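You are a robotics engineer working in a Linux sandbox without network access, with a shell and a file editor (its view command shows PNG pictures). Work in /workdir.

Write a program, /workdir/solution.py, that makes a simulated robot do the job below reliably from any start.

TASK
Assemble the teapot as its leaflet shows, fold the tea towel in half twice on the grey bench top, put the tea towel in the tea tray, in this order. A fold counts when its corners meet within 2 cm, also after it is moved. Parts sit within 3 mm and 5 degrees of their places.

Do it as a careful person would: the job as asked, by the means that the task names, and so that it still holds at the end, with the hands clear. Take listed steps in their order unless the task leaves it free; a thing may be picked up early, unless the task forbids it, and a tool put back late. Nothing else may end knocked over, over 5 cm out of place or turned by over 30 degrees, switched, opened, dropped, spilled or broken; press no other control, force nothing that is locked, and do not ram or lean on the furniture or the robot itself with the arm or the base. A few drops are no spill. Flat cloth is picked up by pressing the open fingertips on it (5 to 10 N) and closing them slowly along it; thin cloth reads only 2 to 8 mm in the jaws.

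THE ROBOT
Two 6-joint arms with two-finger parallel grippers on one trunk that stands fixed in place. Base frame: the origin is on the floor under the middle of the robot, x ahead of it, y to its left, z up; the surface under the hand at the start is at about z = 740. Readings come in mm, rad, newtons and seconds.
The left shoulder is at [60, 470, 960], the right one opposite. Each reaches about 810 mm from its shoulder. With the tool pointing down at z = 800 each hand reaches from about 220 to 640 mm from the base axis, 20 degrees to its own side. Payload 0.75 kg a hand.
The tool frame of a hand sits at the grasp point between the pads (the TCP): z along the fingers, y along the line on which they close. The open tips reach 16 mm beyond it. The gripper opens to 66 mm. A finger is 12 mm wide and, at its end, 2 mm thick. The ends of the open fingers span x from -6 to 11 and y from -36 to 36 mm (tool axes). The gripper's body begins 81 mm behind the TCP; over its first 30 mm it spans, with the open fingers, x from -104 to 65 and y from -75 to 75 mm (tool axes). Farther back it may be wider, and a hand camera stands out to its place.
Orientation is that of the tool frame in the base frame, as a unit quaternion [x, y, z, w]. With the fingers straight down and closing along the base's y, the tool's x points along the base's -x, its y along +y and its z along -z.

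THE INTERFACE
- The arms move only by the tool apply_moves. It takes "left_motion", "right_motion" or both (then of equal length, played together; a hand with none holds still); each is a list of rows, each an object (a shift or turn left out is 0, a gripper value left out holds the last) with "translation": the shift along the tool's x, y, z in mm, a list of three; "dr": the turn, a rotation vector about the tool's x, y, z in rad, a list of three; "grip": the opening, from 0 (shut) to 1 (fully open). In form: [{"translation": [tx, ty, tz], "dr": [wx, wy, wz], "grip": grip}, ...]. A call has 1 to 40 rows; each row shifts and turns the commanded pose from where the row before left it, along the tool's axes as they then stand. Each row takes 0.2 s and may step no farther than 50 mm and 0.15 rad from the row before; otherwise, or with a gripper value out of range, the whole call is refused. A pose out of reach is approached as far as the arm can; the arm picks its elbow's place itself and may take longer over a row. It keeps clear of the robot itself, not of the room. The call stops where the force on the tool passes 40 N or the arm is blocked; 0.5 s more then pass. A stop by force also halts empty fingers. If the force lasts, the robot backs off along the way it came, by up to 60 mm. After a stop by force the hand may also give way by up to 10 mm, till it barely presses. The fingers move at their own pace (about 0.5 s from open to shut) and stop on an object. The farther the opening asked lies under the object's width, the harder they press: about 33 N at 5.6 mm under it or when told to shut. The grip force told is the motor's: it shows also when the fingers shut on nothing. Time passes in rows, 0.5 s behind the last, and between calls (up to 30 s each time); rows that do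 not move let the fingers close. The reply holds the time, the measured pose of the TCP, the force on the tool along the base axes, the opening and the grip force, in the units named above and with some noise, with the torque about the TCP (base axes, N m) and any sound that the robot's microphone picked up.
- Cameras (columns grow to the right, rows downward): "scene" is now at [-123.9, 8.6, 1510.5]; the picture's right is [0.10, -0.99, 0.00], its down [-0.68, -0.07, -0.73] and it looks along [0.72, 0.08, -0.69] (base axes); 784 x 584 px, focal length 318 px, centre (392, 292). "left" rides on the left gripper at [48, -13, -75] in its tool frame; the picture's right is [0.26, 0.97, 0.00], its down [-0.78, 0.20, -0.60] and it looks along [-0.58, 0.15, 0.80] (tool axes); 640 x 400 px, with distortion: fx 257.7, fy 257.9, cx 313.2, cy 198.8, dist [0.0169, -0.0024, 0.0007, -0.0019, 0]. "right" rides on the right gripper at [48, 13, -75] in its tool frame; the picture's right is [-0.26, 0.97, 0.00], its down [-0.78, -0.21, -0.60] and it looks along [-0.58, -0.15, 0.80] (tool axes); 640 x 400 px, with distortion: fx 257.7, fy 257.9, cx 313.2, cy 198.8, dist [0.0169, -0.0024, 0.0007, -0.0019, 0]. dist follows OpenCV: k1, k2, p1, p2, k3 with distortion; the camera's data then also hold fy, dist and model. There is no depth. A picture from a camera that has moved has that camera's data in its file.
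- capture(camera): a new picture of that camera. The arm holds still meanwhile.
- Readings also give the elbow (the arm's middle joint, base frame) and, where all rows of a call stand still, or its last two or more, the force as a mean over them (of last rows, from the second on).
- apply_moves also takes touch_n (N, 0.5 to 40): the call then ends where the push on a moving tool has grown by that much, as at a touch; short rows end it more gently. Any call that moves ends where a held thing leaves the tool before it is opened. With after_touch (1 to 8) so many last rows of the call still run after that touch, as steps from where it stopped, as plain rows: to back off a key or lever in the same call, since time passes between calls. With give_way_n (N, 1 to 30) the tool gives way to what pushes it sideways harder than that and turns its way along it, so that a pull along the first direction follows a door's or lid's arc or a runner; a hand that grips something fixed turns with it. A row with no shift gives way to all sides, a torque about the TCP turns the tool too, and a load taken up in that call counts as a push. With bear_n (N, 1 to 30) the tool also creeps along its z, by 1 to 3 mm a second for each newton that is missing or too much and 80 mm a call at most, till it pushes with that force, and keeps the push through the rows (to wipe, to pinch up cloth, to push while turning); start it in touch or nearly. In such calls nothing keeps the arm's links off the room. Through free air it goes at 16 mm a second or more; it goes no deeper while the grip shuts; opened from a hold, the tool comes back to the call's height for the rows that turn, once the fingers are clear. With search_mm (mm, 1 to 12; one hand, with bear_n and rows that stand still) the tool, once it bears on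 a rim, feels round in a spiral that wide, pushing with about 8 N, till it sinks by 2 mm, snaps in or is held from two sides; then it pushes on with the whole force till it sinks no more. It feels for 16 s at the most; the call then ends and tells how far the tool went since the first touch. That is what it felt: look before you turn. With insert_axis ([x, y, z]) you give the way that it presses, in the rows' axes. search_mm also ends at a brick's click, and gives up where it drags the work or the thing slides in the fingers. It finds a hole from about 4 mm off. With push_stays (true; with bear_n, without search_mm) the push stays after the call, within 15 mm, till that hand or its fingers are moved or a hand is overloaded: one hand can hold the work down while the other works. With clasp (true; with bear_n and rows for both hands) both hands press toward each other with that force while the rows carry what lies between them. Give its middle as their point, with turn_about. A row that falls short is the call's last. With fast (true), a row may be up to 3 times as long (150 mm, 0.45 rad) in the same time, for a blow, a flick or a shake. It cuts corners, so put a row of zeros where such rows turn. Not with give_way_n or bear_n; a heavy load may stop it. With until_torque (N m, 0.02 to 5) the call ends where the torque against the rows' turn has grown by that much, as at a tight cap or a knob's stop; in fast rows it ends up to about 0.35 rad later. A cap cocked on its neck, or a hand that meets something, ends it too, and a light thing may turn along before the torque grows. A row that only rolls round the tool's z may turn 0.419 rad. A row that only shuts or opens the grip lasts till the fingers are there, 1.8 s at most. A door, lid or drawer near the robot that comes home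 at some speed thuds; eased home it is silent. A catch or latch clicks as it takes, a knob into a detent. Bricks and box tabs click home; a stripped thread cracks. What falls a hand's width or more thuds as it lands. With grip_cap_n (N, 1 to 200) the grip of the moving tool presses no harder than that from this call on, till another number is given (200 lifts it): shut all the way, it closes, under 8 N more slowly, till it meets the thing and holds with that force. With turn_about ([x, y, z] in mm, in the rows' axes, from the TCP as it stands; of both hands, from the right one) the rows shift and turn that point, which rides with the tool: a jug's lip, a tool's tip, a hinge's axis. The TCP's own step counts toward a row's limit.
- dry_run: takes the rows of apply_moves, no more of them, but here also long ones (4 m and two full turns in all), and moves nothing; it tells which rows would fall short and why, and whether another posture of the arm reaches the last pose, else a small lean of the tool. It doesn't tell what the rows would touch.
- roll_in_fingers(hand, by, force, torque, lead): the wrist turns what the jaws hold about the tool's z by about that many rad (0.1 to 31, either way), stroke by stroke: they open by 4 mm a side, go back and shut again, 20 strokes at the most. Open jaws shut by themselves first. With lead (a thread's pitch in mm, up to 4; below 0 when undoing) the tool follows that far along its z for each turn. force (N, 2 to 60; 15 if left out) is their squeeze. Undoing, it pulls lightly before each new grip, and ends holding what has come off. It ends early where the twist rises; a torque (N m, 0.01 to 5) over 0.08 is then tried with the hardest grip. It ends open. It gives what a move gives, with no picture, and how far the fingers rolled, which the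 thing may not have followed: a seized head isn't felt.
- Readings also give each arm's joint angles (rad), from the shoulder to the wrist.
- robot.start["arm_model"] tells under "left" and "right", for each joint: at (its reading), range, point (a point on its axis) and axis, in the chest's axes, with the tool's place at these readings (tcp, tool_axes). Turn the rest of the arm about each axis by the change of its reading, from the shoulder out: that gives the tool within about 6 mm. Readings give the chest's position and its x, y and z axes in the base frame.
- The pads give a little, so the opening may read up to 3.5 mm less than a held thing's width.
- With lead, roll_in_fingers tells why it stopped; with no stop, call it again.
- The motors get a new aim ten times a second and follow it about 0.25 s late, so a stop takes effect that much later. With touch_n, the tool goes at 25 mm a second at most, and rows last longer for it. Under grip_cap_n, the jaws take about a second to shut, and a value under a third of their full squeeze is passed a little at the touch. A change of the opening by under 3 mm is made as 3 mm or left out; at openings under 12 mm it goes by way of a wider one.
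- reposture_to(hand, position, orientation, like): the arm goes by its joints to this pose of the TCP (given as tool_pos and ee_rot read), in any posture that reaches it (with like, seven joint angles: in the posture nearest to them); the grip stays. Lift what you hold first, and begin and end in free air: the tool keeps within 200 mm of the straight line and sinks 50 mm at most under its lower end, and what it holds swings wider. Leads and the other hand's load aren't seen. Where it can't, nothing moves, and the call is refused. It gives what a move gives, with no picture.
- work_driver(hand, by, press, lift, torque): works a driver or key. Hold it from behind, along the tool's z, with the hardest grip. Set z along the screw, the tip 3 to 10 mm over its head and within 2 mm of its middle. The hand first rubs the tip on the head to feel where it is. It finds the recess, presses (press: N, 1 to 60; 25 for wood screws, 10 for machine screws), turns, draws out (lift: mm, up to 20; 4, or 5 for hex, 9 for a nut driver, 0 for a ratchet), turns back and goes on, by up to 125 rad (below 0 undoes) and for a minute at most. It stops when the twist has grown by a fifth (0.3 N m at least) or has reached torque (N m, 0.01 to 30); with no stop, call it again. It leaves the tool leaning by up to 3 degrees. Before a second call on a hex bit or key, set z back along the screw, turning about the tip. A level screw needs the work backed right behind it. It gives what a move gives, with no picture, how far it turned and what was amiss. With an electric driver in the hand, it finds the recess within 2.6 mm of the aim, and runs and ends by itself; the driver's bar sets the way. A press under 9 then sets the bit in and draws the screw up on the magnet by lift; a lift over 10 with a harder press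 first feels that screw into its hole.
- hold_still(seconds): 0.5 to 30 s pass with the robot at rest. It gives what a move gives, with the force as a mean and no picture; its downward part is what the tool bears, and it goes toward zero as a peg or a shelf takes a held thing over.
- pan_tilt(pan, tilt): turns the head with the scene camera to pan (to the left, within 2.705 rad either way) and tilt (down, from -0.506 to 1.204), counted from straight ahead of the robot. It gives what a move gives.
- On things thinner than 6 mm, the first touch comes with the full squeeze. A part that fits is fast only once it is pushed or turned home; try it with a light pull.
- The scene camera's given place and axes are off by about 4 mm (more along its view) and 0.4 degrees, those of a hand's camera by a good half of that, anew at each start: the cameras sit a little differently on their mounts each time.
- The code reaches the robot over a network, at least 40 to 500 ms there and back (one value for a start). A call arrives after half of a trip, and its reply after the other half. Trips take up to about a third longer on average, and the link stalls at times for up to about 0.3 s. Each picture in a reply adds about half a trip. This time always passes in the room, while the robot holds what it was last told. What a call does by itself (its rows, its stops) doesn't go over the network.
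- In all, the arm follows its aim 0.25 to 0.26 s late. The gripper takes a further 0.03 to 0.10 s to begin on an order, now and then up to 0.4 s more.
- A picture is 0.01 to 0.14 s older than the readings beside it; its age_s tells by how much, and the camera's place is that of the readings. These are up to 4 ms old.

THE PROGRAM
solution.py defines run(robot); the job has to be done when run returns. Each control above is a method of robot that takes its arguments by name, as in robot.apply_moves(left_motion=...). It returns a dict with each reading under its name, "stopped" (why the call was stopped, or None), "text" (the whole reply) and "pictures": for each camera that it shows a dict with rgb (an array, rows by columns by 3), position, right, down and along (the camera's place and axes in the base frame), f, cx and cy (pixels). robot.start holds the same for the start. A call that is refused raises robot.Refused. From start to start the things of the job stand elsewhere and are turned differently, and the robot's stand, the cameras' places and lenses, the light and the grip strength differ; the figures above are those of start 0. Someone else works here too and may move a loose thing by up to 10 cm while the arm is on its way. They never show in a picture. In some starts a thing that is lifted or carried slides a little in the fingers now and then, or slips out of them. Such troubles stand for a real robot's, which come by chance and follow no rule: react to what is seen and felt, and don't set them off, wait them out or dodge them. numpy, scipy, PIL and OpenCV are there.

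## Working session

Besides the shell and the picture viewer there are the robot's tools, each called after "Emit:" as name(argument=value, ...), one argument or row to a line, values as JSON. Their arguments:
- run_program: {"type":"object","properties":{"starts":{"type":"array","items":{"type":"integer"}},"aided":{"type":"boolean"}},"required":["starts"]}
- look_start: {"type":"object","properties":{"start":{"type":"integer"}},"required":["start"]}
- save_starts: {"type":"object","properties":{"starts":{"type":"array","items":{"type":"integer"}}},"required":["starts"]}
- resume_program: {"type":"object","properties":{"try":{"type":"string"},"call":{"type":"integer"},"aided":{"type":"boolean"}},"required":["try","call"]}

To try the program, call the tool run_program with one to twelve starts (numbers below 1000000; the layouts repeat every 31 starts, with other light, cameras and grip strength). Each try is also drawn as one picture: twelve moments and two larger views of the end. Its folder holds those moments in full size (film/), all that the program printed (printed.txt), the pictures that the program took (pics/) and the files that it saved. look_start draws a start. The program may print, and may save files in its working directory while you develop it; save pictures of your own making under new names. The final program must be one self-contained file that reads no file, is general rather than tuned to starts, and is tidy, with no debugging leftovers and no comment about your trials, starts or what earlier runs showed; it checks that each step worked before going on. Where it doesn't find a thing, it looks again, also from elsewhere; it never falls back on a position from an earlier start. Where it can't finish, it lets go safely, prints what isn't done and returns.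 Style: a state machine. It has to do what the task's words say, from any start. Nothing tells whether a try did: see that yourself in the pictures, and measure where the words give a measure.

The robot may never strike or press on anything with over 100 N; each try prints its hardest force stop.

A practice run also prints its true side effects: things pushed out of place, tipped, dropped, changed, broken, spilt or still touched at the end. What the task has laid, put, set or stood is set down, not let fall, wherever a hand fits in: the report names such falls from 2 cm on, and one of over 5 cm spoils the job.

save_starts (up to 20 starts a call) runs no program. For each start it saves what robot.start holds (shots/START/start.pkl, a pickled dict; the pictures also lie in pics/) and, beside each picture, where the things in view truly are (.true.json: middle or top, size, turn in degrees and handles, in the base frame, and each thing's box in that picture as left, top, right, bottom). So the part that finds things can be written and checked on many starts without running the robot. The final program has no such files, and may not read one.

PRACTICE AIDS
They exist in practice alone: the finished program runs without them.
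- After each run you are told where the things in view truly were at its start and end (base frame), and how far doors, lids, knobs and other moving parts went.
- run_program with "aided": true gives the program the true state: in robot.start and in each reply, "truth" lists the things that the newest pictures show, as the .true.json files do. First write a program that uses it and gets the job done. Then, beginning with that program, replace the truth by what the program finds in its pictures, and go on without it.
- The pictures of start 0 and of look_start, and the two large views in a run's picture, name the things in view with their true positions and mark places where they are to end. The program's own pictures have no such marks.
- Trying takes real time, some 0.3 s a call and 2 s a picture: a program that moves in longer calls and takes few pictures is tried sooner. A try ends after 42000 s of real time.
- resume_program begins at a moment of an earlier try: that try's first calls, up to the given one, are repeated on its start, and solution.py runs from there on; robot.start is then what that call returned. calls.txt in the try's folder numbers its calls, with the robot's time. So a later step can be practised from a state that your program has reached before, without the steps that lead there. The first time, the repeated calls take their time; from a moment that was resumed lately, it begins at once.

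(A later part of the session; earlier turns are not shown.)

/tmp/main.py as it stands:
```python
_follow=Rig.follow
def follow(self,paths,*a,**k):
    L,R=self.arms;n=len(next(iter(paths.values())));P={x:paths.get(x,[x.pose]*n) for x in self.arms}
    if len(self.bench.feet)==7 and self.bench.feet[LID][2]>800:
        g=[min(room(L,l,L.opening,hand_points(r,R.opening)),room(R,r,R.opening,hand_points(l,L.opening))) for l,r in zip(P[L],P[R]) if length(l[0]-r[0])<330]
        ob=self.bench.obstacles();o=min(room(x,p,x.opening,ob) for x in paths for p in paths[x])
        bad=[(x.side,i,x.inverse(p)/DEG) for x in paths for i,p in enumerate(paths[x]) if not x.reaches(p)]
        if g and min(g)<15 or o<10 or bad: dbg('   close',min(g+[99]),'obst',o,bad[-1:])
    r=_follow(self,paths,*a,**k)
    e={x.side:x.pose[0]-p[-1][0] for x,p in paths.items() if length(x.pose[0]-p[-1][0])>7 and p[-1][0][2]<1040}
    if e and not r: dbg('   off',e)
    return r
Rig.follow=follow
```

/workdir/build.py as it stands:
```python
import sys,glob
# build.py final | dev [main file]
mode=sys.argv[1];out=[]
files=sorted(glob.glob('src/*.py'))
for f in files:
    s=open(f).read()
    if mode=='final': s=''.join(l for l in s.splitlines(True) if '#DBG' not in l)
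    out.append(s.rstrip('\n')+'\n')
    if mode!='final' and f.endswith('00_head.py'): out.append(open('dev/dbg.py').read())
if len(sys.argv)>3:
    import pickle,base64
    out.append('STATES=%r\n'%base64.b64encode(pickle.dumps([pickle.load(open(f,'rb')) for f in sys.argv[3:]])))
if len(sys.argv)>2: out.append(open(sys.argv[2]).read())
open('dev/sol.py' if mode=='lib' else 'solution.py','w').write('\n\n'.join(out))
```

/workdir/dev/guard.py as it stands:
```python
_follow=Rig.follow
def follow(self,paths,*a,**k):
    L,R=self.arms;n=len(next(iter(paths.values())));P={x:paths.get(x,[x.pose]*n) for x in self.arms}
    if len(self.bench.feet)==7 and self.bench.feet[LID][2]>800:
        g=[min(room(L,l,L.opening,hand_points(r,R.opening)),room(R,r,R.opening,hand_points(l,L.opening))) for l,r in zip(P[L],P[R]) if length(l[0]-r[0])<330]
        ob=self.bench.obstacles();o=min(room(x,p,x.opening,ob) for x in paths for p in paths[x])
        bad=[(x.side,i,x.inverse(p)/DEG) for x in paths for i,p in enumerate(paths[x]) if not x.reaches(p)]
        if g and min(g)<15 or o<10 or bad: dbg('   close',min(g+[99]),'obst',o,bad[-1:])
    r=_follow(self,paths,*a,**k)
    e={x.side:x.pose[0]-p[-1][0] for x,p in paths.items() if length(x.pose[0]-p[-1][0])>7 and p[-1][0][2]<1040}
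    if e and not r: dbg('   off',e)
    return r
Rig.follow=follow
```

View /workdir/dev/t1.png

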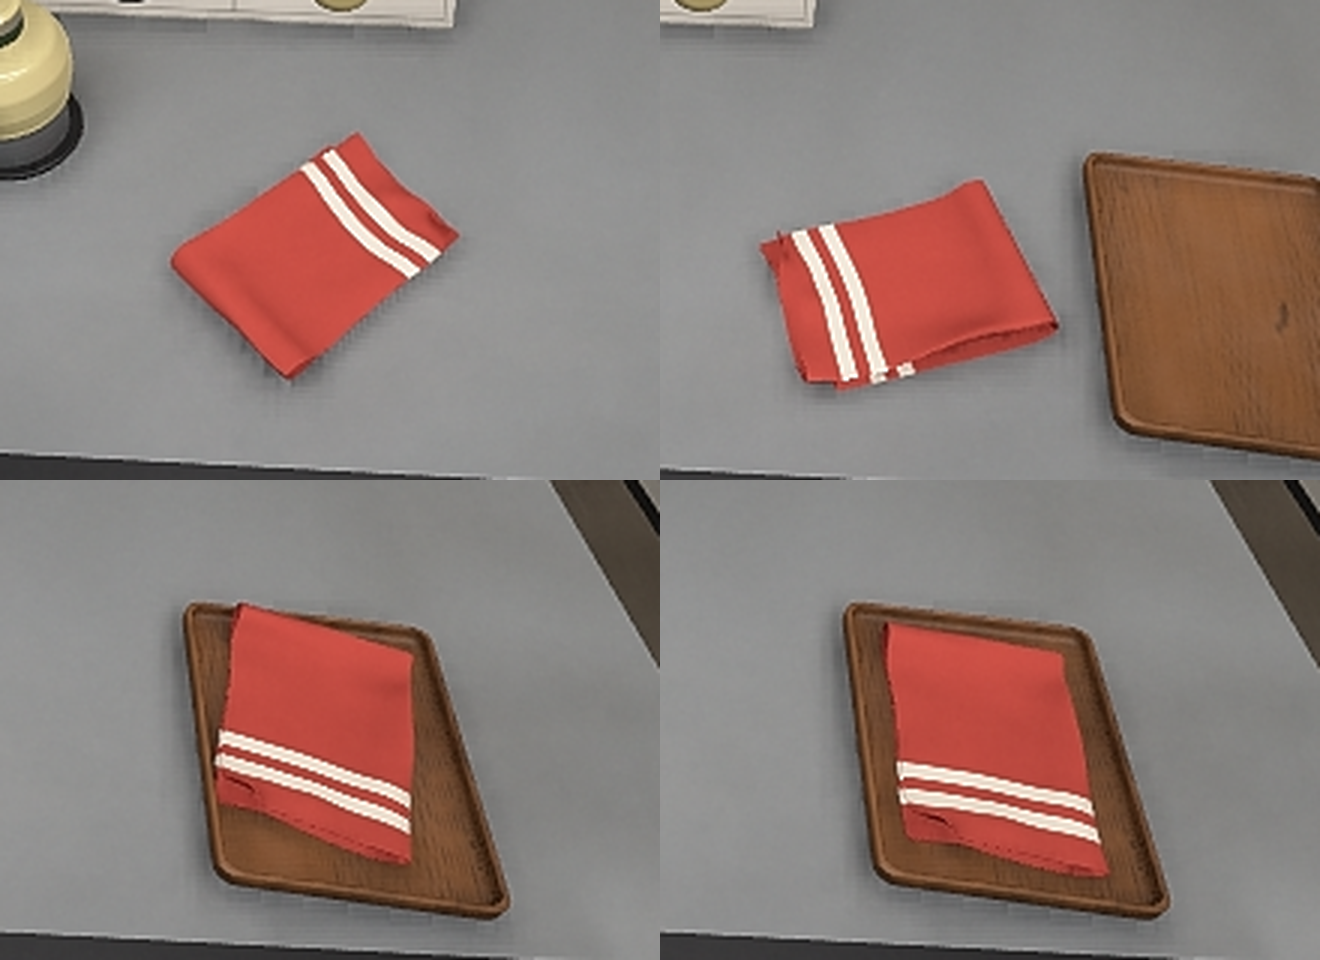

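View /workdir/dev/t2.png

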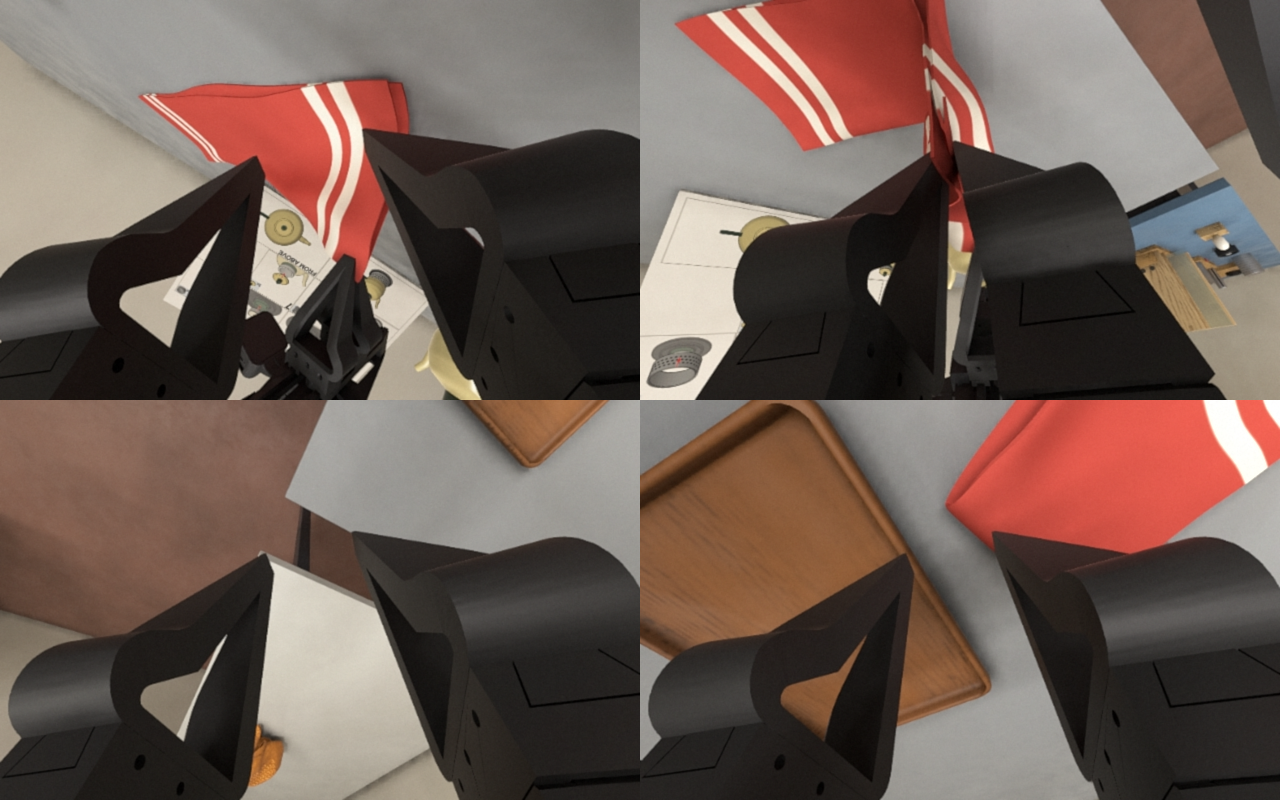

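```bash
cd /workdir && cat dev/mk.sh && ls dev && grep -n "def dbg_true" -A22 dev/*.py | head -60; cat > solution.py <<'E'
def run(robot):
    for cam in ("left", "right", "scene"):
        r = robot.capture(camera=cam)
        for t in r.get("truth", []):
            if "towel" in str(t.get("name", "")) and cam == "scene":
                print(t)
    print({k: v for k, v in r.items() if "tool_pos" in k or "width" in k})
E
```

```text
# mk.sh "python settings" [states]
(cat dev/guard.py; echo "$1") > /tmp/main.py; shift; python build.py dev /tmp/main.py "$@"
python solution.py
a2.py
asm.py
ba.pkl
ba.py
benches.pkl
benches.py
c1.py
c2.py
c3.py
c4.py
c5.py
c6.py
c7.py
c8.py
c9.py
cal_t.py
cal_u.py
cam.py
cl.py
cloth1.py
clr_t.py
col.py
crop.py
d1.py
dbg.py
errfit.py
ev.py
f1.py
f1s.py
fal.py
final_080.py
fing1.py
fing2.py
fit_t.py
floor_t.py
guard.py
h1.py
hand_t.py
hold_s.py
hold_t.py
hv.py
ins.py
kin.py
kin2.py
kin3.py
kin4.py
last.sh
lay.py
lean_t.py
lf.py
lg.sh
lib0.py
lib1.py
lint.py
log.txt
m1.py
m2.py
m3.py
m4.py
m5.py
m6.py
m7.py
m8.py
m9.py
mark.py
mark_t.py
mk.sh
mock.py
mont.py
off.py
opt.py
ov.py
pinch_t.py
plan_2.py
plan_3.py
plan_a.py
plan_f.py
plan_t.py
plot.py
prof.py
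pv.py
r190.py
reach_t.py
rel_t.py
rep.py
sc.py
scan_t.py
scv.py
seat_t.py
see.py
sheet.py
sol.py
src_057
src_059
src_062
src_063
src_077
src_079
st.py
st2.py
steel_t.py
stiff.py
survey0.py
sv.py
swing_t.py
swing_t2.py
t.sh
t1.png
t1.py
t2.png
t2.py
tip.py
towr.py
tray_t.py
trl.py
tw.py
tw2.py
tw3.py
under_t.py
vw.py
x1.py
x2.py
x3.py
x4.py
x5.py
x6.py
x7.py
zoom.py
dev/dbg.py:23:def dbg_true(name):
dev/dbg.py-24-    name = name if isinstance(name, str) else name.name.split()[-1]
dev/dbg.py-25-    t = truth(name)
dev/dbg.py-26-    if t is None:
dev/dbg.py-27-        return ""
dev/dbg.py-28-    if "own_corners" in t:
dev/dbg.py-29-        c = np.array(t["own_corners"])
dev/dbg.py-30-        d = lambda i, j: round(float(np.linalg.norm(c[i] - c[j])))
dev/dbg.py-31-        return f"TRUE {c.astype(int).tolist()} top {t['top_z']} sides {length(np.array(t['corners']) - np.roll(t['corners'], 1, 0)).astype(int)} open {t['lies_open']} d01 {d(0,1)} d23 {d(2,3)} d03 {d(0,3)} d12 {d(1,2)} d02 {d(0,2)} d13 {d(1,3)} " + str({k: v for k, v in t.items() if k not in ('name', 'corners', 'own_corners', 'top_z', 'lies_open', 'centre')})
dev/dbg.py-32-    return f"TRUE {t.get('centre', t.get('top'))} z {t.get('foot_top_z')} tilt {t.get('tilt')} yaw {t.get('yaw')}"
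dev/dbg.py-33-
dev/dbg.py-34-
dev/dbg.py-35-class Spy:
dev/dbg.py-36-    def __init__(self, robot):
dev/dbg.py-37-        self._r = robot
dev/dbg.py-38-        self.start = robot.start
dev/dbg.py-39-        self.Refused = robot.Refused
dev/dbg.py-40-        self._note(robot.start)
dev/dbg.py-41-
dev/dbg.py-42-    def _note(self, r):
dev/dbg.py-43-        if r.get("t") is not None:
dev/dbg.py-44-            _ST["t"] = r["t"]
dev/dbg.py-45-        for t in r.get("truth") or []:
--
dev/sol.py:90:def dbg_true(name):
dev/sol.py-91-    name = name if isinstance(name, str) else name.name.split()[-1]
dev/sol.py-92-    t = truth(name)
dev/sol.py-93-    if t is None:
dev/sol.py-94-        return ""
dev/sol.py-95-    if "own_corners" in t:
dev/sol.py-96-        c = np.array(t["own_corners"])
dev/sol.py-97-        d = lambda i, j: round(float(np.linalg.norm(c[i] - c[j])))
dev/sol.py-98-        return f"TRUE {c.astype(int).tolist()} top {t['top_z']} sides {length(np.array(t['corners']) - np.roll(t['corners'], 1, 0)).astype(int)} open {t['lies_open']} d01 {d(0,1)} d23 {d(2,3)} d03 {d(0,3)} d12 {d(1,2)} d02 {d(0,2)} d13 {d(1,3)} " + str({k: v for k, v in t.items() if k not in ('name', 'corners', 'own_corners', 'top_z', 'lies_open', 'centre')})
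dev/sol.py-99-    return f"TRUE {t.get('centre', t.get('top'))} z {t.get('foot_top_z')} tilt {t.get('tilt')} yaw {t.get('yaw')}"
dev/sol.py-100-
dev/sol.py-101-
dev/sol.py-102-class Spy:
dev/sol.py-103-    def __init__(self, robot):
dev/sol.py-104-        self._r = robot
dev/sol.py-105-        self.start = robot.start
dev/sol.py-106-        self.Refused = robot.Refused
dev/sol.py-107-        self._note(robot.start)
dev/sol.py-108-
dev/sol.py-109-    def _note(self, r):
dev/sol.py-110-        if r.get("t") is not None:
dev/sol.py-111-            _ST["t"] = r["t"]
dev/sol.py-112-        for t in r.get("truth") or []:
```

Emit:
resume_program(
  try="080_start1001",
  call=436,
  aided=true,
)

```text
start 1001: the program ran to its end; ended at 881 s after 3 calls; force stops 0; side effects: tt towel is still touched; picture: runs/081_start1001/film.png
truly, at the start (base frame, mm): teapot warmer base middle [526.0, 275.0, 746.0], turned -172.0 degrees; candle dish middle [643.0, -465.0, 746.0], turned -85.0 degrees; tealight middle [607.0, -210.0, 748.0], turned 31.0 degrees; warmer ring middle [685.0, 412.0, 762.0], turned 33.0 degrees; enamel teapot middle [358.0, 295.0, 786.0], turned -101.0 degrees; tea strainer middle [504.0, 442.0, 773.0], turned -16.0 degrees; teapot lid middle [631.0, -320.0, 756.0], turned 115.0 degrees; tea towel middle [413.0, -59.0, 741.0], its own corners [[260.0, -260.0, 741.0], [541.0, -269.0, 741.0], [559.0, 133.0, 741.0], [278.0, 142.0, 744.0]], 100% lying open; grey bench top top [600.0, -50.0, 740.0], turned -90.0 degrees; tray top [384.0, -427.0, 746.0], turned -96.0 degrees; tea tray middle [384.0, -427.0, 749.0], turned -96.0 degrees
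truly, at the end (base frame, mm): teapot warmer base middle [526.0, 275.0, 746.0], turned -172.0 degrees; warmer ring middle [527.0, 276.0, 768.0], turned -42.0 degrees; enamel teapot middle [526.0, 276.0, 831.0], turned 180.0 degrees; teapot lid middle [526.0, 275.0, 897.0], turned -169.0 degrees; tea towel middle [403.0, 5.0, 749.0], its own corners [[430.0, -112.0, 743.0], [425.0, -107.0, 741.0], [409.0, -86.0, 769.0], [426.0, -91.0, 785.0]], 27% lying open; grey bench top top [600.0, -50.0, 740.0], turned -90.0 degrees; tray top [384.0, -427.0, 746.0], turned -96.0 degrees; teapot leaflet middle [770.0, 92.0, 873.0], turned -90.0 degrees; tea tray middle [384.0, -427.0, 749.0], turned -96.0 degrees
{'name': 'tea towel', 'centre': [403.0, 5.0, 749.0], 'corners': [[387.0, 121.0, 747.0], [284.0, 23.0, 757.0], [430.0, -112.0, 743.0], [518.0, -4.0, 749.0]], 'top_z': 792.0, 'own_corners': [[430.0, -112.0, 743.0], [425.0, -107.0, 741.0], [409.0, -86.0, 769.0], [426.0, -91.0, 785.0]], 'lies_open': 0.27}
{}
```

Emit:
resume_program(
  try="080_start1001",
  call=440,
  aided=true,
)

```text
start 1001: the program ran to its end; ended at 889 s after 3 calls; force stops 0; side effects: tt towel is still touched; picture: runs/082_start1001/film.png
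truly, at the start (base frame, mm): teapot warmer base middle [526.0, 275.0, 746.0], turned -172.0 degrees; candle dish middle [643.0, -465.0, 746.0], turned -85.0 degrees; tealight middle [607.0, -210.0, 748.0], turned 31.0 degrees; warmer ring middle [685.0, 412.0, 762.0], turned 33.0 degrees; enamel teapot middle [358.0, 295.0, 786.0], turned -101.0 degrees; tea strainer middle [504.0, 442.0, 773.0], turned -16.0 degrees; teapot lid middle [631.0, -320.0, 756.0], turned 115.0 degrees; tea towel middle [413.0, -59.0, 741.0], its own corners [[260.0, -260.0, 741.0], [541.0, -269.0, 741.0], [559.0, 133.0, 741.0], [278.0, 142.0, 744.0]], 100% lying open; grey bench top top [600.0, -50.0, 740.0], turned -90.0 degrees; tray top [384.0, -427.0, 746.0], turned -96.0 degrees; tea tray middle [384.0, -427.0, 749.0], turned -96.0 degrees
truly, at the end (base frame, mm): teapot warmer base middle [526.0, 275.0, 746.0], turned -172.0 degrees; warmer ring middle [527.0, 276.0, 768.0], turned -42.0 degrees; enamel teapot middle [526.0, 276.0, 831.0], turned 180.0 degrees; tea strainer middle [526.0, 276.0, 855.0], turned -35.0 degrees; teapot lid middle [526.0, 275.0, 897.0], turned -169.0 degrees; tea towel middle [405.0, 3.0, 745.0], its own corners [[430.0, -112.0, 743.0], [426.0, -107.0, 741.0], [411.0, -88.0, 772.0], [434.0, -106.0, 761.0]], 28% lying open; grey bench top top [600.0, -50.0, 740.0], turned -90.0 degrees; tray top [384.0, -427.0, 746.0], turned -96.0 degrees; teapot leaflet middle [770.0, 92.0, 873.0], turned -90.0 degrees; tea tray middle [384.0, -427.0, 749.0], turned -96.0 degrees
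{'name': 'tea towel', 'centre': [405.0, 3.0, 745.0], 'corners': [[386.0, 121.0, 746.0], [284.0, 23.0, 757.0], [430.0, -112.0, 743.0], [526.0, -28.0, 757.0]], 'top_z': 772.0, 'own_corners': [[430.0, -112.0, 743.0], [426.0, -107.0, 741.0], [411.0, -88.0, 772.0], [434.0, -106.0, 761.0]], 'lies_open': 0.28}
{}
```

Emit:
resume_program(
  try="080_start1001",
  call=441,
  aided=true,
)

```text
start 1001: the program ran to its end; ended at 891 s after 3 calls; force stops 0; side effects: none; picture: runs/083_start1001/film.png
truly, at the start (base frame, mm): teapot warmer base middle [526.0, 275.0, 746.0], turned -172.0 degrees; candle dish middle [643.0, -465.0, 746.0], turned -85.0 degrees; tealight middle [607.0, -210.0, 748.0], turned 31.0 degrees; warmer ring middle [685.0, 412.0, 762.0], turned 33.0 degrees; enamel teapot middle [358.0, 295.0, 786.0], turned -101.0 degrees; tea strainer middle [504.0, 442.0, 773.0], turned -16.0 degrees; teapot lid middle [631.0, -320.0, 756.0], turned 115.0 degrees; tea towel middle [413.0, -59.0, 741.0], its own corners [[260.0, -260.0, 741.0], [541.0, -269.0, 741.0], [559.0, 133.0, 741.0], [278.0, 142.0, 744.0]], 100% lying open; grey bench top top [600.0, -50.0, 740.0], turned -90.0 degrees; tray top [384.0, -427.0, 746.0], turned -96.0 degrees; tea tray middle [384.0, -427.0, 749.0], turned -96.0 degrees
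truly, at the end (base frame, mm): teapot warmer base middle [526.0, 275.0, 746.0], turned -172.0 degrees; warmer ring middle [527.0, 276.0, 768.0], turned -42.0 degrees; enamel teapot middle [526.0, 276.0, 831.0], turned 180.0 degrees; tea strainer middle [526.0, 276.0, 855.0], turned -35.0 degrees; teapot lid middle [526.0, 275.0, 897.0], turned -169.0 degrees; tea towel middle [405.0, 3.0, 745.0], its own corners [[430.0, -112.0, 743.0], [426.0, -107.0, 741.0], [421.0, -102.0, 764.0], [429.0, -113.0, 744.0]], 28% lying open; grey bench top top [600.0, -50.0, 740.0], turned -90.0 degrees; tray top [384.0, -427.0, 746.0], turned -96.0 degrees; teapot leaflet middle [770.0, 92.0, 873.0], turned -90.0 degrees; tea tray middle [384.0, -427.0, 749.0], turned -96.0 degrees
{'name': 'tea towel', 'centre': [405.0, 3.0, 745.0], 'corners': [[386.0, 121.0, 746.0], [284.0, 23.0, 757.0], [429.0, -113.0, 744.0], [528.0, -27.0, 754.0]], 'top_z': 764.0, 'own_corners': [[430.0, -112.0, 743.0], [426.0, -107.0, 741.0], [421.0, -102.0, 764.0], [429.0, -113.0, 744.0]], 'lies_open': 0.28}
{}
```

Emit:
resume_program(
  try="080_start1001",
  call=442,
  aided=true,
)

```text
start 1001: the program ran to its end; ended at 893 s after 3 calls; force stops 0; side effects: none; picture: runs/084_start1001/film.png
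truly, at the start (base frame, mm): teapot warmer base middle [526.0, 275.0, 746.0], turned -172.0 degrees; candle dish middle [643.0, -465.0, 746.0], turned -85.0 degrees; tealight middle [607.0, -210.0, 748.0], turned 31.0 degrees; warmer ring middle [685.0, 412.0, 762.0], turned 33.0 degrees; enamel teapot middle [358.0, 295.0, 786.0], turned -101.0 degrees; tea strainer middle [504.0, 442.0, 773.0], turned -16.0 degrees; teapot lid middle [631.0, -320.0, 756.0], turned 115.0 degrees; tea towel middle [413.0, -59.0, 741.0], its own corners [[260.0, -260.0, 741.0], [541.0, -269.0, 741.0], [559.0, 133.0, 741.0], [278.0, 142.0, 744.0]], 100% lying open; grey bench top top [600.0, -50.0, 740.0], turned -90.0 degrees; tray top [384.0, -427.0, 746.0], turned -96.0 degrees; tea tray middle [384.0, -427.0, 749.0], turned -96.0 degrees
truly, at the end (base frame, mm): teapot warmer base middle [526.0, 275.0, 746.0], turned -172.0 degrees; warmer ring middle [527.0, 276.0, 768.0], turned -42.0 degrees; enamel teapot middle [526.0, 276.0, 831.0], turned 180.0 degrees; tea strainer middle [526.0, 276.0, 855.0], turned -35.0 degrees; teapot lid middle [526.0, 275.0, 897.0], turned -169.0 degrees; tea towel middle [405.0, 3.0, 745.0], its own corners [[430.0, -112.0, 743.0], [426.0, -107.0, 741.0], [421.0, -102.0, 764.0], [429.0, -113.0, 744.0]], 28% lying open; grey bench top top [600.0, -50.0, 740.0], turned -90.0 degrees; tray top [384.0, -427.0, 746.0], turned -96.0 degrees; teapot leaflet middle [770.0, 92.0, 873.0], turned -90.0 degrees; tea tray middle [384.0, -427.0, 749.0], turned -96.0 degrees
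{'name': 'tea towel', 'centre': [405.0, 3.0, 745.0], 'corners': [[386.0, 121.0, 746.0], [284.0, 23.0, 757.0], [429.0, -113.0, 744.0], [528.0, -27.0, 754.0]], 'top_z': 764.0, 'own_corners': [[430.0, -112.0, 743.0], [426.0, -107.0, 741.0], [421.0, -102.0, 764.0], [429.0, -113.0, 744.0]], 'lies_open': 0.28}
{}
```

```bash
cd /workdir && ls runs/081_start1001/pics runs/082_start1001/pics | tail -20; python - <<'E'
from PIL import Image
import glob
fs=[sorted(glob.glob(f'/workdir/runs/{r}_start1001/pics/*right.png'))[-1] for r in ('081','082','083','084')]
print(fs)
o=Image.new('RGB',(1280,800))
for i,f in enumerate(fs): o.paste(Image.open(f).convert('RGB').rotate(180),((i%2)*640,(i//2)*400))
o.save('/workdir/dev/t2.png')
E
```

```text
runs/081_start1001/pics:
488_left.json
488_left.png
489_right.json
489_right.png
490_scene.json
490_scene.png

runs/082_start1001/pics:
493_left.json
493_left.png
494_right.json
494_right.png
495_scene.json
495_scene.png
['/workdir/runs/081_start1001/pics/489_right.png', '/workdir/runs/082_start1001/pics/494_right.png', '/workdir/runs/083_start1001/pics/496_right.png', '/workdir/runs/084_start1001/pics/498_right.png']
```

View /workdir/dev/t2.png

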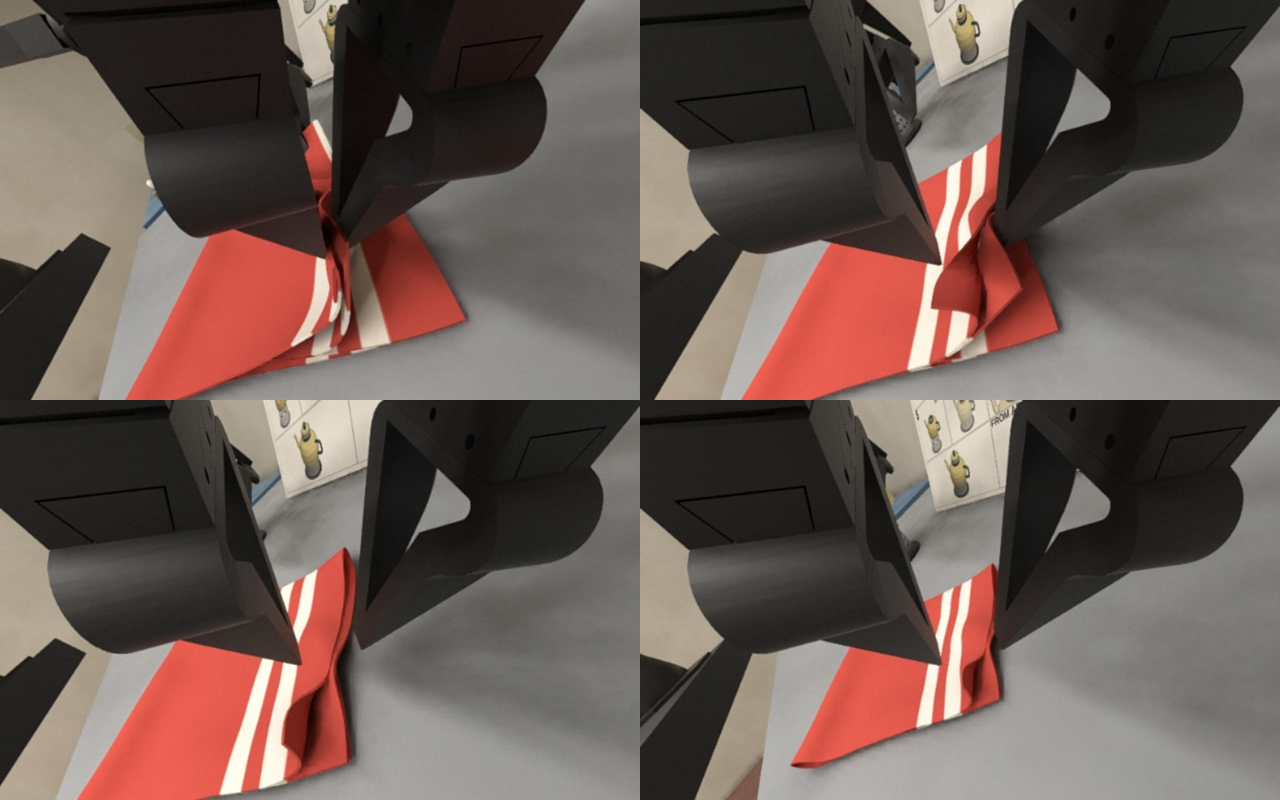

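```bash
cd /workdir && cat src/00_head.py src/10_arm.py src/70_worker.py && cat build.py dev/guard.py && sed -n 35,200p dev/dbg.py
```

```text
"""Assemble the teapot, fold the tea towel twice and lay it in the tea tray.

The robot first finds everything with its cameras and calibrates both arms on what it sees and touches.
Job, at the end of this file, is the state machine; the sections before it hold what its states use.
Lengths are in mm and angles in rad, in the robot's base frame unless said otherwise.
"""
from collections import namedtuple
from contextlib import suppress
from itertools import product, takewhile

import cv2
import numpy as np
from scipy.optimize import least_squares
from scipy.spatial import cKDTree
from scipy.spatial.transform import Rotation

DEG = np.pi / 180
BENCH = 740.0
UP = np.array([0.0, 0.0, 1.0])


class StepFailed(Exception):
    """A step did not come out as it should."""


def rot(vector):
    return Rotation.from_rotvec(vector).as_matrix()


def rot_y(angle):
    c, s = np.cos(angle), np.sin(angle)
    return np.array([[c, 0, s], [0, 1, 0], [-s, 0, c]])


def rot_z(angle):
    c, s = np.cos(angle), np.sin(angle)
    return np.array([[c, -s, 0], [s, c, 0], [0, 0, 1]])


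def rotvec(matrix):
    return Rotation.from_matrix(matrix).as_rotvec()


def length(vector):
    return np.linalg.norm(vector, axis=-1)


def unit(vector):
    return vector / (length(vector)[..., None] + 1e-12)


def at_height(point, z):
    return np.array([point[0], point[1], z], float)


def bearing(vector):
    return np.arctan2(vector[1], vector[0])


def direction(angle):
    return np.array([np.cos(angle), np.sin(angle), 0.0])


def wrap(angle, period=2 * np.pi):
    return (angle + period / 2) % period - period / 2
# ---------------------------------------------------------------- arms

UPPER_ARM, FOREARM, HAND = 305.85, 300.0, 199.7
MAX_OPENING = 66.0
FINGERTIP = np.array([3.5, 0.0, 16.0])
TOOL_DOWN = np.diag([-1.0, 1.0, -1.0])
CAMERA_MOUNT = {"left": ([47.72, -12.53, -76.33], [-0.5437, -0.4186, 1.2640]),
                "right": ([48.93, 12.48, -74.88], [-0.4482, -0.5821, 1.7588])}


class Arm:
    """Kinematics, calibration and friction state of one arm. A pose is (point, axes)."""

    def __init__(self, side):
        self.side = side
        self.sign = 1 if side == "left" else -1
        self.shoulder = self.given_shoulder = np.array([60.0, 470.0 * self.sign, 960.0])
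        self.rest = np.array([230.0, 660.0 * self.sign, 1060.0])     # out of the scene camera's way
        self.stand = np.eye(3)      # how the arm is tilted on its shoulder
        self.mount = (np.array(CAMERA_MOUNT[side][0]), rot(CAMERA_MOUNT[side][1]))
        self.joints = np.zeros(6)   # as the motors read them
        self.offset = np.zeros(6)   # true angle minus reading
        self.slack = np.zeros(6)    # where each aim stands in its friction band, -1 to 1
        self.trend = np.zeros(6)    # which way each joint was last sent, -1 to 1
        self.opening = MAX_OPENING
        self.force = np.zeros(3)

    def chain(self, q):
        """Elbow, wrist, TCP and tool axes at the joint angles q."""
        upper = self.stand @ rot_z(q[0]) @ rot_y(q[1])
        fore = upper @ rot_y(q[2])
        axes = fore @ rot_z(q[3]) @ rot_y(q[4]) @ rot_z(q[5])
        elbow = self.shoulder + UPPER_ARM * upper[:, 2]
        wrist = elbow + FOREARM * fore[:, 2]
        return elbow, wrist, wrist + HAND * axes[:, 2], axes

    def forward(self, q):
        return self.chain(q)[2:]

    def inverse(self, pose):
        """The joint angles for a pose; toward one that is too far, the elbow still stays a little bent."""
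        return self.angles((pose[0] - self.shoulder) @ self.stand, self.stand.T @ pose[1], 20 * DEG)

    @staticmethod
    def angles(point, axes, least_bend=0.0):
        """The joint angles for a pose given in the shoulder's frame."""
        wrist = point - HAND * axes[:, 2]
        cosine = (wrist @ wrist - UPPER_ARM ** 2 - FOREARM ** 2) / (2 * UPPER_ARM * FOREARM)
        elbow = np.arccos(np.clip(cosine, -1, np.cos(least_bend)))
        waist = bearing(wrist)
        shoulder = (np.arctan2(length(wrist[:2]), wrist[2])
                    - np.arctan2(FOREARM * np.sin(elbow), UPPER_ARM + FOREARM * np.cos(elbow)))
        rest = (rot_z(waist) @ rot_y(shoulder + elbow)).T @ axes
        twist = wrap(np.arctan2(rest[1, 2], rest[0, 2]), np.pi)
        rest = rot_z(-twist) @ rest
        return np.array([waist, shoulder, elbow, twist,
                         np.arctan2(rest[0, 2], rest[2, 2]), np.arctan2(rest[1, 0], rest[1, 1])])

    def cramped(self, pose):
        """Whether the hand comes near the arm's own foot or the wrist nearly straight."""
        return length((pose[0] - self.shoulder)[:2]) < 165 or self.inverse(pose)[4] < 6 * DEG

    def reaches(self, pose, margin=2.0):
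        """Whether the pose keeps clear of the joints' ends and of a straight elbow or wrist."""
        q = self.inverse(pose) / DEG
        return (q[1] < 81.3 - margin and 27 < q[2] < 158 and abs(q[3]) < 87 - 6 * margin
                and 5 + 3 * margin < q[4] < 125 - 5 * margin and abs(q[5]) < 166 and not self.cramped(pose))

    @property
    def pose(self):
        return self.forward(self.joints + self.offset)

    @property
    def parked(self):
        return length(self.pose[0] - self.rest) < 30

    def facing(self, point, lean=0.0, roll=0.0):
        """Tool axes pointing down at a point, leaning away from the shoulder."""
        return rot_z(bearing(point - self.shoulder)) @ rot_y(-lean) @ rot_z(roll) @ TOOL_DOWN

    @staticmethod
    def friction(q):
        """Sag under gravity and half the width of the friction band, for each joint."""
        fore, hand = np.sin(q[1] + q[2]), np.sin(q[1] + q[2] + q[4])
        load = np.sin(q[1]) + 0.76 * fore + 0.19 * hand
        sag = np.array([0, 14.2 * load, 9.2 * fore, 0, 5.2 * hand, 0])
        band = np.array([2.2, 4.3 + 6.6 * abs(load), 5.5, 2.1, 2.6, 2.1])
        return sag / 1000, band / 1000

    def aim(self, q, slack):
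        sag, band = self.friction(q)
        return q - sag + slack * band

    def aims(self, path):
        """Joint aims that take the tool along the path, beginning with the present aim."""
        q, goals = self.joints, [self.inverse(pose) - self.offset for pose in path]
        slack = np.where((goals[0] - q) * self.trend > 0, self.trend, self.slack)
        aims = [self.aim(q, slack)]
        for index, goal in enumerate(goals):
            ahead = np.clip(slack + (goal - q) / 0.0005, -1, 1)
            if index == 0:
                aims.append(self.aim(q, slack + 0.8 * (ahead - slack)))
            q, slack = goal, ahead
            aims.append(self.aim(q, slack))
        self.trend = slack
        return np.array(aims)

    def read(self, reply, aim=None):
        """Take in the readings, and work out where the last aim stands in the friction band."""
        side = self.side
        axes = Rotation.from_quat(reply[side + "_ee_rot"]).as_matrix()
        self.joints = self.angles(reply[side + "_tool_pos"] - self.given_shoulder, axes)
        self.opening = reply[side + "_gripper_width"]
        self.force = np.array(reply[side + "_ft_force"])
        if aim is not None:
            sag, band = self.friction(self.joints)
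            self.slack = np.clip((aim - self.joints + sag) / band, -1, 1)

    def line(self, goal, step=30.0, start=None, count=None):
        """Poses along a straight line; the hand turns the way that its wrist allows."""
        point, axes = start = start or self.pose
        change = self.inverse(goal) - self.inverse(start)
        yaw = rotvec(goal[1] @ axes.T)[2]
        yaw += 2 * np.pi * np.round((change[0] - change[5] - yaw) / (2 * np.pi))
        rest = rotvec(rot_z(-yaw) @ goal[1] @ axes.T)
        turn = abs(yaw) + length(rest)
        count = count or int(np.ceil(max(length(goal[0] - point) / step, turn / min(0.12, step / 150), 1)))
        return [(point + (goal[0] - point) * t, rot_z(yaw * t) @ rot(rest * t) @ axes)
                for t in np.arange(1, count + 1) / count]

    def sweep(self, goal, count):
        """Poses on the way to the goal with each joint turning evenly."""
        return [self.forward(q) for q in np.linspace(self.inverse(self.pose), self.inverse(goal), count + 1)[1:]]


def tips_of(pose):
    return pose[0] + pose[1] @ FINGERTIP


def tips_at(point, axes):
    return point - axes @ FINGERTIP, axes


def raised(pose, height):
    return pose[0] + height * UP, pose[1]


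def withdrawn(pose, distance):
    return pose[0] - distance * pose[1][:, 2], pose[1]


def in_step(ways):
    """Each arm's poses, regrouped as goals that hold one pose for every arm."""
    return [dict(zip(ways, poses)) for poses in zip(*ways.values())]


def rows_between(poses):
    return [{"translation": (a[1].T @ (b[0] - a[0])).tolist(), "dr": rotvec(a[1].T @ b[1]).tolist()}
            for a, b in zip(poses, poses[1:])]


class Rig:
    """The robot's motions, in true poses."""

    def __init__(self, robot):
        self.robot = robot
        self.left, self.right = self.arms = Arm("left"), Arm("right")
        for arm in self.arms:
            arm.read(robot.start)

    def play(self, rows, aims=None, **options):
        """One call of apply_moves; aims are the joint aims at which its rows end."""
        reply = self.robot.apply_moves(**{arm.side + "_motion": rows[arm] for arm in rows}, **options)
        dbg_reply(reply, rows, options)  #DBG
        stopped = reply["stopped"]
        for arm in self.arms:
            arm.read(reply, (aims or {}).get(arm))
            if stopped and arm in rows:
                arm.read(reply, arm.joints)
                arm.trend = arm.slack
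        if stopped:
            raise StepFailed(stopped)

    def follow(self, paths, opening=None):
        """Move the arms together along paths of equal length, with the jaws going evenly to an opening if given."""
        aims = {arm: arm.aims(path) for arm, path in paths.items()}
        parts = 1
        for arm in aims:
            rows = rows_between([arm.forward(q) for q in aims[arm]])
            parts = np.maximum(parts, [max(length(np.array(row["translation"])) / 46,
                                           length(np.array(row["dr"])) / 0.14) for row in rows])
        rows = {}
        for arm, coarse in aims.items():
            fine = [coarse[0]]
            for a, b, n in zip(coarse, coarse[1:], np.ceil(parts).astype(int)):
                fine += [a + (b - a) * (k + 1) / n for k in range(n)]
            aims[arm] = fine[1:] + fine[-1:] * 2
            rows[arm] = rows_between([arm.forward(q) for q in fine]) + [{}, {}]
            if opening:
                for row, gap in zip(rows[arm], np.linspace(arm.opening, opening, len(fine))[1:]):
                    row["grip"] = gap / MAX_OPENING
        for first in range(0, len(rows[arm]), 40):
            batch = slice(first, first + 40)
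            self.play({arm: rows[arm][batch] for arm in rows}, {arm: aims[arm][batch][-1] for arm in rows})

    def move(self, arm, *poses, step=30.0, **options):
        """Move one arm in straight lines through the poses."""
        path = [arm.pose]
        for pose in poses:
            path += arm.line(pose, step, path[-1])
        self.follow({arm: path[1:]}, **options)

    def together(self, *goals, step=30.0):
        """Move the arms in step through the goals, each of which holds a pose for every arm."""
        paths = {arm: [arm.pose] for arm in goals[0]}
        for goal in goals:
            count = max(len(arm.line(goal[arm], step, path[-1])) for arm, path in paths.items())
            for arm, path in paths.items():
                path += arm.line(goal[arm], start=path[-1], count=count)
        self.follow({arm: path[1:] for arm, path in paths.items()})

    def shift(self, arm, by, **options):
        point, axes = arm.pose
        self.move(arm, (point + by, axes), **options)

    def settle(self, arm, pose, tolerance=1.0, step=15.0):
        """Move to the pose and correct until the readings agree with it."""
        for _ in range(5):
            if length(arm.pose[0] - pose[0]) < tolerance:
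                break
            self.move(arm, pose, step=step)
            if arm.pose[0][2] > pose[0][2] + 4 and arm.force[2] > 7:
                self.shift(arm, 15 * UP, step=3)
                raise StepFailed(f"the {arm.side} hand has come down on something")

    def press(self, arms, force):
        """Sink in short steps until each hand pushes down with this force; the arms are stiffer close in."""
        for _ in range(14):
            steps = {arm: -UP * max(length((arm.pose[0] - arm.shoulder)[:2]) / 280, 1.2)
                     for arm in arms if arm.force[2] < force}
            if not steps:
                return
            self.play({arm: [{"translation": (step @ arm.pose[1]).tolist()}, {}, {}] for arm, step in steps.items()})
        raise StepFailed("the fingers found nothing to press on")

    def stroke(self, shifts, openings):
        """Shift each hand evenly while its jaws go through these openings."""
        self.play({arm: [{"translation": (shift @ arm.pose[1] / len(openings)).tolist(), "grip": opening / MAX_OPENING}
                         for opening in openings] + [{}, {}] for arm, shift in shifts.items()})

    def grip(self, arms, *openings, **options):
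        """Take the jaws through these openings, in mm."""
        rows = [{"grip": float(np.clip(opening / MAX_OPENING, 0, 1))} for opening in openings] + [{}]
        self.play({arm: rows for arm in arms}, **options)
# ---------------------------------------------------------------- looking and getting about

class Worker(Rig):
    """The robot with its cameras and what it knows of the bench."""

    def __init__(self, robot):
        super().__init__(robot)
        self.bench = Bench()
        self.scene_error = np.zeros(6)
        self.first_scene = None

    def picture(self, camera):
        return self.robot.capture(camera=camera)["pictures"][camera]

    def hand_view(self, arm):
        return dbg_view(self.picture(arm.side), arm)  #DBG
        return View(self.picture(arm.side), arm)

    def overview(self, attempt=0):
        """The bench in the scene camera, with the hands out of the way and the head turned anew at each attempt."""
        self.park(*self.arms)
        self.robot.pan_tilt(pan=(0.05, 0.35, -0.15)[attempt % 3], tilt=0.88)
        view = View(self.picture("scene"))
        view.correct(self.scene_error)
        self.bench.read_flat_things(view)
        return view

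    def travel(self, arm, goal, part=None, load=None, step=35.0):
        others = [hand_points(other.pose, other.opening) for other in self.arms if other is not arm]
        self.follow({arm: route(arm, goal, np.concatenate([self.bench.obstacles(part), *others]), load, step)})

    def park(self, *arms):
        """Take the hands up, back toward their shoulders, and aside."""
        ways = {}
        for arm in arms:
            if not arm.parked:
                point = arm.pose[0]
                out = at_height(point - arm.shoulder, 0)
                high = at_height(arm.shoulder + unit(out) * min(length(out), 430), max(point[2], 1030))
                ways[arm] = [raised(arm.pose, np.clip(1000 - point[2], 0, 120)),
                             *((spot, arm.facing(spot)) for spot in (high, arm.rest))]
        if ways:
            self.together(*in_step(ways), step=40)

    def survey_pictures(self, arm, targets, swing):
        """Pictures of each target from two sides, with the joint angles at which they were taken."""
        shots = []
        for index, target in enumerate(targets):
            for side, best in ((1, 25), (-1, 50))[::(-1) ** index]:
                heading = bearing(target - arm.shoulder) + side * swing
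                for slant in sorted(range(10, 70, 5), key=lambda slant: abs(slant - best - 1)):
                    axes = tool_axes(heading, min(slant - 25, 25) * DEG)
                    eye = at_height(target, 1010) - direction(heading) * (1010 - target[2]) * np.tan(slant * DEG)
                    pose = eye - axes @ arm.mount[0], axes
                    ahead = (eye - arm.shoulder) @ direction(bearing(target - arm.shoulder))
                    if ahead > 160 and arm.reaches(pose) and room(arm, pose, MAX_OPENING, self.bench.obstacles()) > 40:
                        self.travel(arm, pose)
                        shots.append((self.picture(arm.side), arm.joints))
                        break
        self.park(arm)
        return shots

    def feel_bench(self, arm):
        """Touch down lightly at spots far apart; returns the joint angles and the height at each."""
        obstacles = self.bench.obstacles()
        poses = [tips_at(spot, arm.facing(spot)) for spot in self.bench.open_spots(60)]
        poses = [pose for pose in poses if arm.reaches(raised(pose, 60)) and arm.reaches(pose)
                 and room(arm, pose, MAX_OPENING, obstacles) > 20]
        touches, visited = [], [arm.shoulder * [1, 2, 1]]
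        for _ in range(min(4, len(poses))):
            pose = max(poses, key=lambda pose: length(pose[0] - visited).min())
            self.travel(arm, raised(pose, 30))
            self.move(arm, raised(pose, 5), step=5)
            self.press([arm], 8)
            dbg("touch", arm.side, tips_of(pose), tips_of(arm.pose) - tips_of(pose), arm.force)  #DBG
            touches.append((arm, arm.joints, tips_of(pose)[2]))
            visited.append(pose[0])
            self.move(arm, raised(pose, 30), step=10)
        self.park(arm)
        return touches

    def survey(self, attempt):
        """Find everything, and calibrate both arms on the parts."""
        self.grip(self.arms, MAX_OPENING)
        bench, scene = self.bench, self.overview(attempt)
        if any(outline is None for outline in (bench.towel, bench.tray, bench.leaflet)):
            raise StepFailed("the tea towel, the tea tray or the leaflet is not to be seen")
        found = [bench.scan(scene, part) for part in PARTS]
        missing = [s.part.name for s in found if s.merit < GOOD_MATCH]
        if missing:
            raise StepFailed("not to be seen: " + ", ".join(missing))
        bench.feet = {s.part: s.foot for s in found}
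        bench.handle = handle_bearing(scene, bench.feet[TEAPOT])
        views = []
        for arm in self.arms:
            targets = sorted(bench.feet.values(), key=lambda foot: length(foot - arm.shoulder))[:3 + attempt]
            shots = self.survey_pictures(arm, targets, (35 - 20 * attempt) * DEG)
            if len(shots) < 3:
                raise StepFailed(f"too few places for the {arm.side} hand to look from")
            calibrate_mount(arm, [picture for picture, _ in shots])
            views += [View(picture, arm, joints) for picture, joints in shots]
        calibration = Calibration(self.arms, scene, found)
        calibration.add_views(views)
        for arm in self.arms:
            calibration.touches += self.feel_bench(arm)
        calibration.adjust()
        dbg("cal", [(a.offset / DEG, a.shoulder - a.given_shoulder, rotvec(a.stand) / DEG) for a in self.arms], np.array([tips_of(a.forward(q + a.offset))[2] - z for a, q, z in calibration.touches]))  #DBG
        bench.feet, self.scene_error, self.first_scene = calibration.feet, scene.error, scene
        bench.read_flat_things(scene)
        dbg("handle", bench.handle / DEG - 360, [(p.name, f[:2]) for p, f in bench.feet.items()])  #DBG


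import sys,glob
# build.py final | dev [main file]
mode=sys.argv[1];out=[]
files=sorted(glob.glob('src/*.py'))
for f in files:
    s=open(f).read()
    if mode=='final': s=''.join(l for l in s.splitlines(True) if '#DBG' not in l)
    out.append(s.rstrip('\n')+'\n')
    if mode!='final' and f.endswith('00_head.py'): out.append(open('dev/dbg.py').read())
if len(sys.argv)>3:
    import pickle,base64
    out.append('STATES=%r\n'%base64.b64encode(pickle.dumps([pickle.load(open(f,'rb')) for f in sys.argv[3:]])))
if len(sys.argv)>2: out.append(open(sys.argv[2]).read())
open('dev/sol.py' if mode=='lib' else 'solution.py','w').write('\n\n'.join(out))
_follow=Rig.follow
def follow(self,paths,*a,**k):
    L,R=self.arms;n=len(next(iter(paths.values())));P={x:paths.get(x,[x.pose]*n) for x in self.arms}
    if len(self.bench.feet)==7 and self.bench.feet[LID][2]>800:
        g=[min(room(L,l,L.opening,hand_points(r,R.opening)),room(R,r,R.opening,hand_points(l,L.opening))) for l,r in zip(P[L],P[R]) if length(l[0]-r[0])<330]
        ob=self.bench.obstacles();o=min(room(x,p,x.opening,ob) for x in paths for p in paths[x])
        bad=[(x.side,i,x.inverse(p)/DEG) for x in paths for i,p in enumerate(paths[x]) if not x.reaches(p)]
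        if g and min(g)<15 or o<10 or bad: dbg('   close',min(g+[99]),'obst',o,bad[-1:])
    r=_follow(self,paths,*a,**k)
    e={x.side:x.pose[0]-p[-1][0] for x,p in paths.items() if length(x.pose[0]-p[-1][0])>7 and p[-1][0][2]<1040}
    if e and not r: dbg('   off',e)
    return r
Rig.follow=follow
class Spy:
    def __init__(self, robot):
        self._r = robot
        self.start = robot.start
        self.Refused = robot.Refused
        self._note(robot.start)

    def _note(self, r):
        if r.get("t") is not None:
            _ST["t"] = r["t"]
        for t in r.get("truth") or []:
            _ST["truth"][t["name"].split()[-1] if t["name"] != "tea tray" else "teatray"] = t

    def __getattr__(self, name):
        def call(**k):
            r = getattr(self._r, name)(**k)
            _ST["n"] += 1
            self._note(r)
            return r
        return call


def dbg_view(pic, arm):
    import sys
    with open("views.pkl", "ab") as f:
        pickle.dump(dict(n=_ST["n"], tag=sys._getframe(2).f_code.co_name, pic=pic, side=arm.side, q=arm.joints, w=arm.opening, offset=arm.offset, shoulder=arm.shoulder, stand=arm.stand, mount=arm.mount, truth=dict(_ST["truth"])), f)
    return View(pic, arm)


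def dbg_state(w):
    b = w.bench
    s = dict(arms=[dict(vars(a)) for a in w.arms], scene=w.scene_error, feet={p.name: f for p, f in b.feet.items()}, rest={k: v for k, v in vars(b).items() if k not in ("feet", "fallen")})
    pickle.dump(s, open(f"state{_ST['n']}.pkl", "wb"))


def dbg_restore(w):
    import base64
    S = pickle.loads(base64.b64decode(STATES))
    s = min(S, key=lambda s: sum(length(a.joints - d["joints"]) for a, d in zip(w.arms, s["arms"])) + abs(s.get("t", _ST["t"]) - _ST["t"]) / 100)
    for a, d in zip(w.arms, s["arms"]):
        vars(a).update({k: d[k] for k in ("offset", "shoulder", "stand", "mount", "slack") if k in d})
    if "scene" in s:
        w.scene_error = s["scene"]
        w.bench.feet = {p: s["feet"][p.name] for p in PARTS}
        vars(w.bench).update(s["rest"])
    return s


def dbg_job(j, state):
    w = j.worker; b = w.bench
    if state.__name__ in ("survey", "check_part", "hand_over", "seat_part", "pick_part", "next_part"): return
    s = dict(arms=[dict(vars(a)) for a in w.arms], scene=w.scene_error, feet={p.name: f for p, f in b.feet.items()}, rest={k: v for k, v in vars(b).items() if k not in ("feet", "fallen")},
             state=state.__name__, built=len(j.assembly.built), towel=j.towel and tuple(j.towel), goal=j.goal and tuple(j.goal), to_do=j.to_do, t=_ST["t"])
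    pickle.dump(s, open(f"state{_ST['n']}.pkl", "wb"))


def dbg_run(robot):
    j = Job(Spy(robot))
    if robot.start["t"] > 5:
        s = dbg_restore(j.worker); j.assembly.built = PARTS[:s.get("built", 7)]; j.to_do = s.get("to_do", j.to_do[1:])
        j.towel, j.goal = [s.get(k) and Cloth(*s[k]) for k in ("towel", "goal")]
        j.on_failure = j.let_go_of_towel if len(j.assembly.built) == 7 else j.look_for_parts
        j.survey = getattr(j, globals().get("BEGIN") or s.get("state", "look_at_towel"))
    if globals().get("END"):
        r = j.reached
        def reached(n):
            r(n)
            if n <= END: raise KeyboardInterrupt
        j.reached = reached
    try:
        j.run()
    except KeyboardInterrupt:
        pass


def dbg_corner(merit, best, cloth, along, across):
    t = truth("towel"); k = best.corner(along, across); near = ""
    if t:
        c = np.array(t["own_corners"]); near = ((c - k) @ rot_z(best.angle))[length(c - k) < 45].round(1).tolist()
    dbg("corner", along, across, merit, k, "moved", (k - cloth.corner(along, across))[:2], (best.angle - cloth.angle) / DEG, "true-seen", near)


def dbg_snap(w, cams, name):
    from PIL import Image
    for cam in cams.split():
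        im = w.picture(cam)["rgb"]
        Image.fromarray(im if cam == "scene" else im[::-1, ::-1]).save(f"s{_ST['n']:03d}_{cam}_{name}.png")
    dbg(name, dbg_true("towel"), [(tips_of(a.pose), a.opening) for a in w.arms if a.pose[0][2] < 1020])


def dbg_variant(n):
    import os, re
    m = re.search(r"start(\d+)", os.getcwd())
    k = int(m[1]) if m else int.from_bytes(os.urandom(1))
    if m: dbg("VARIANT", k % n, os.getcwd())
    return k % n
```

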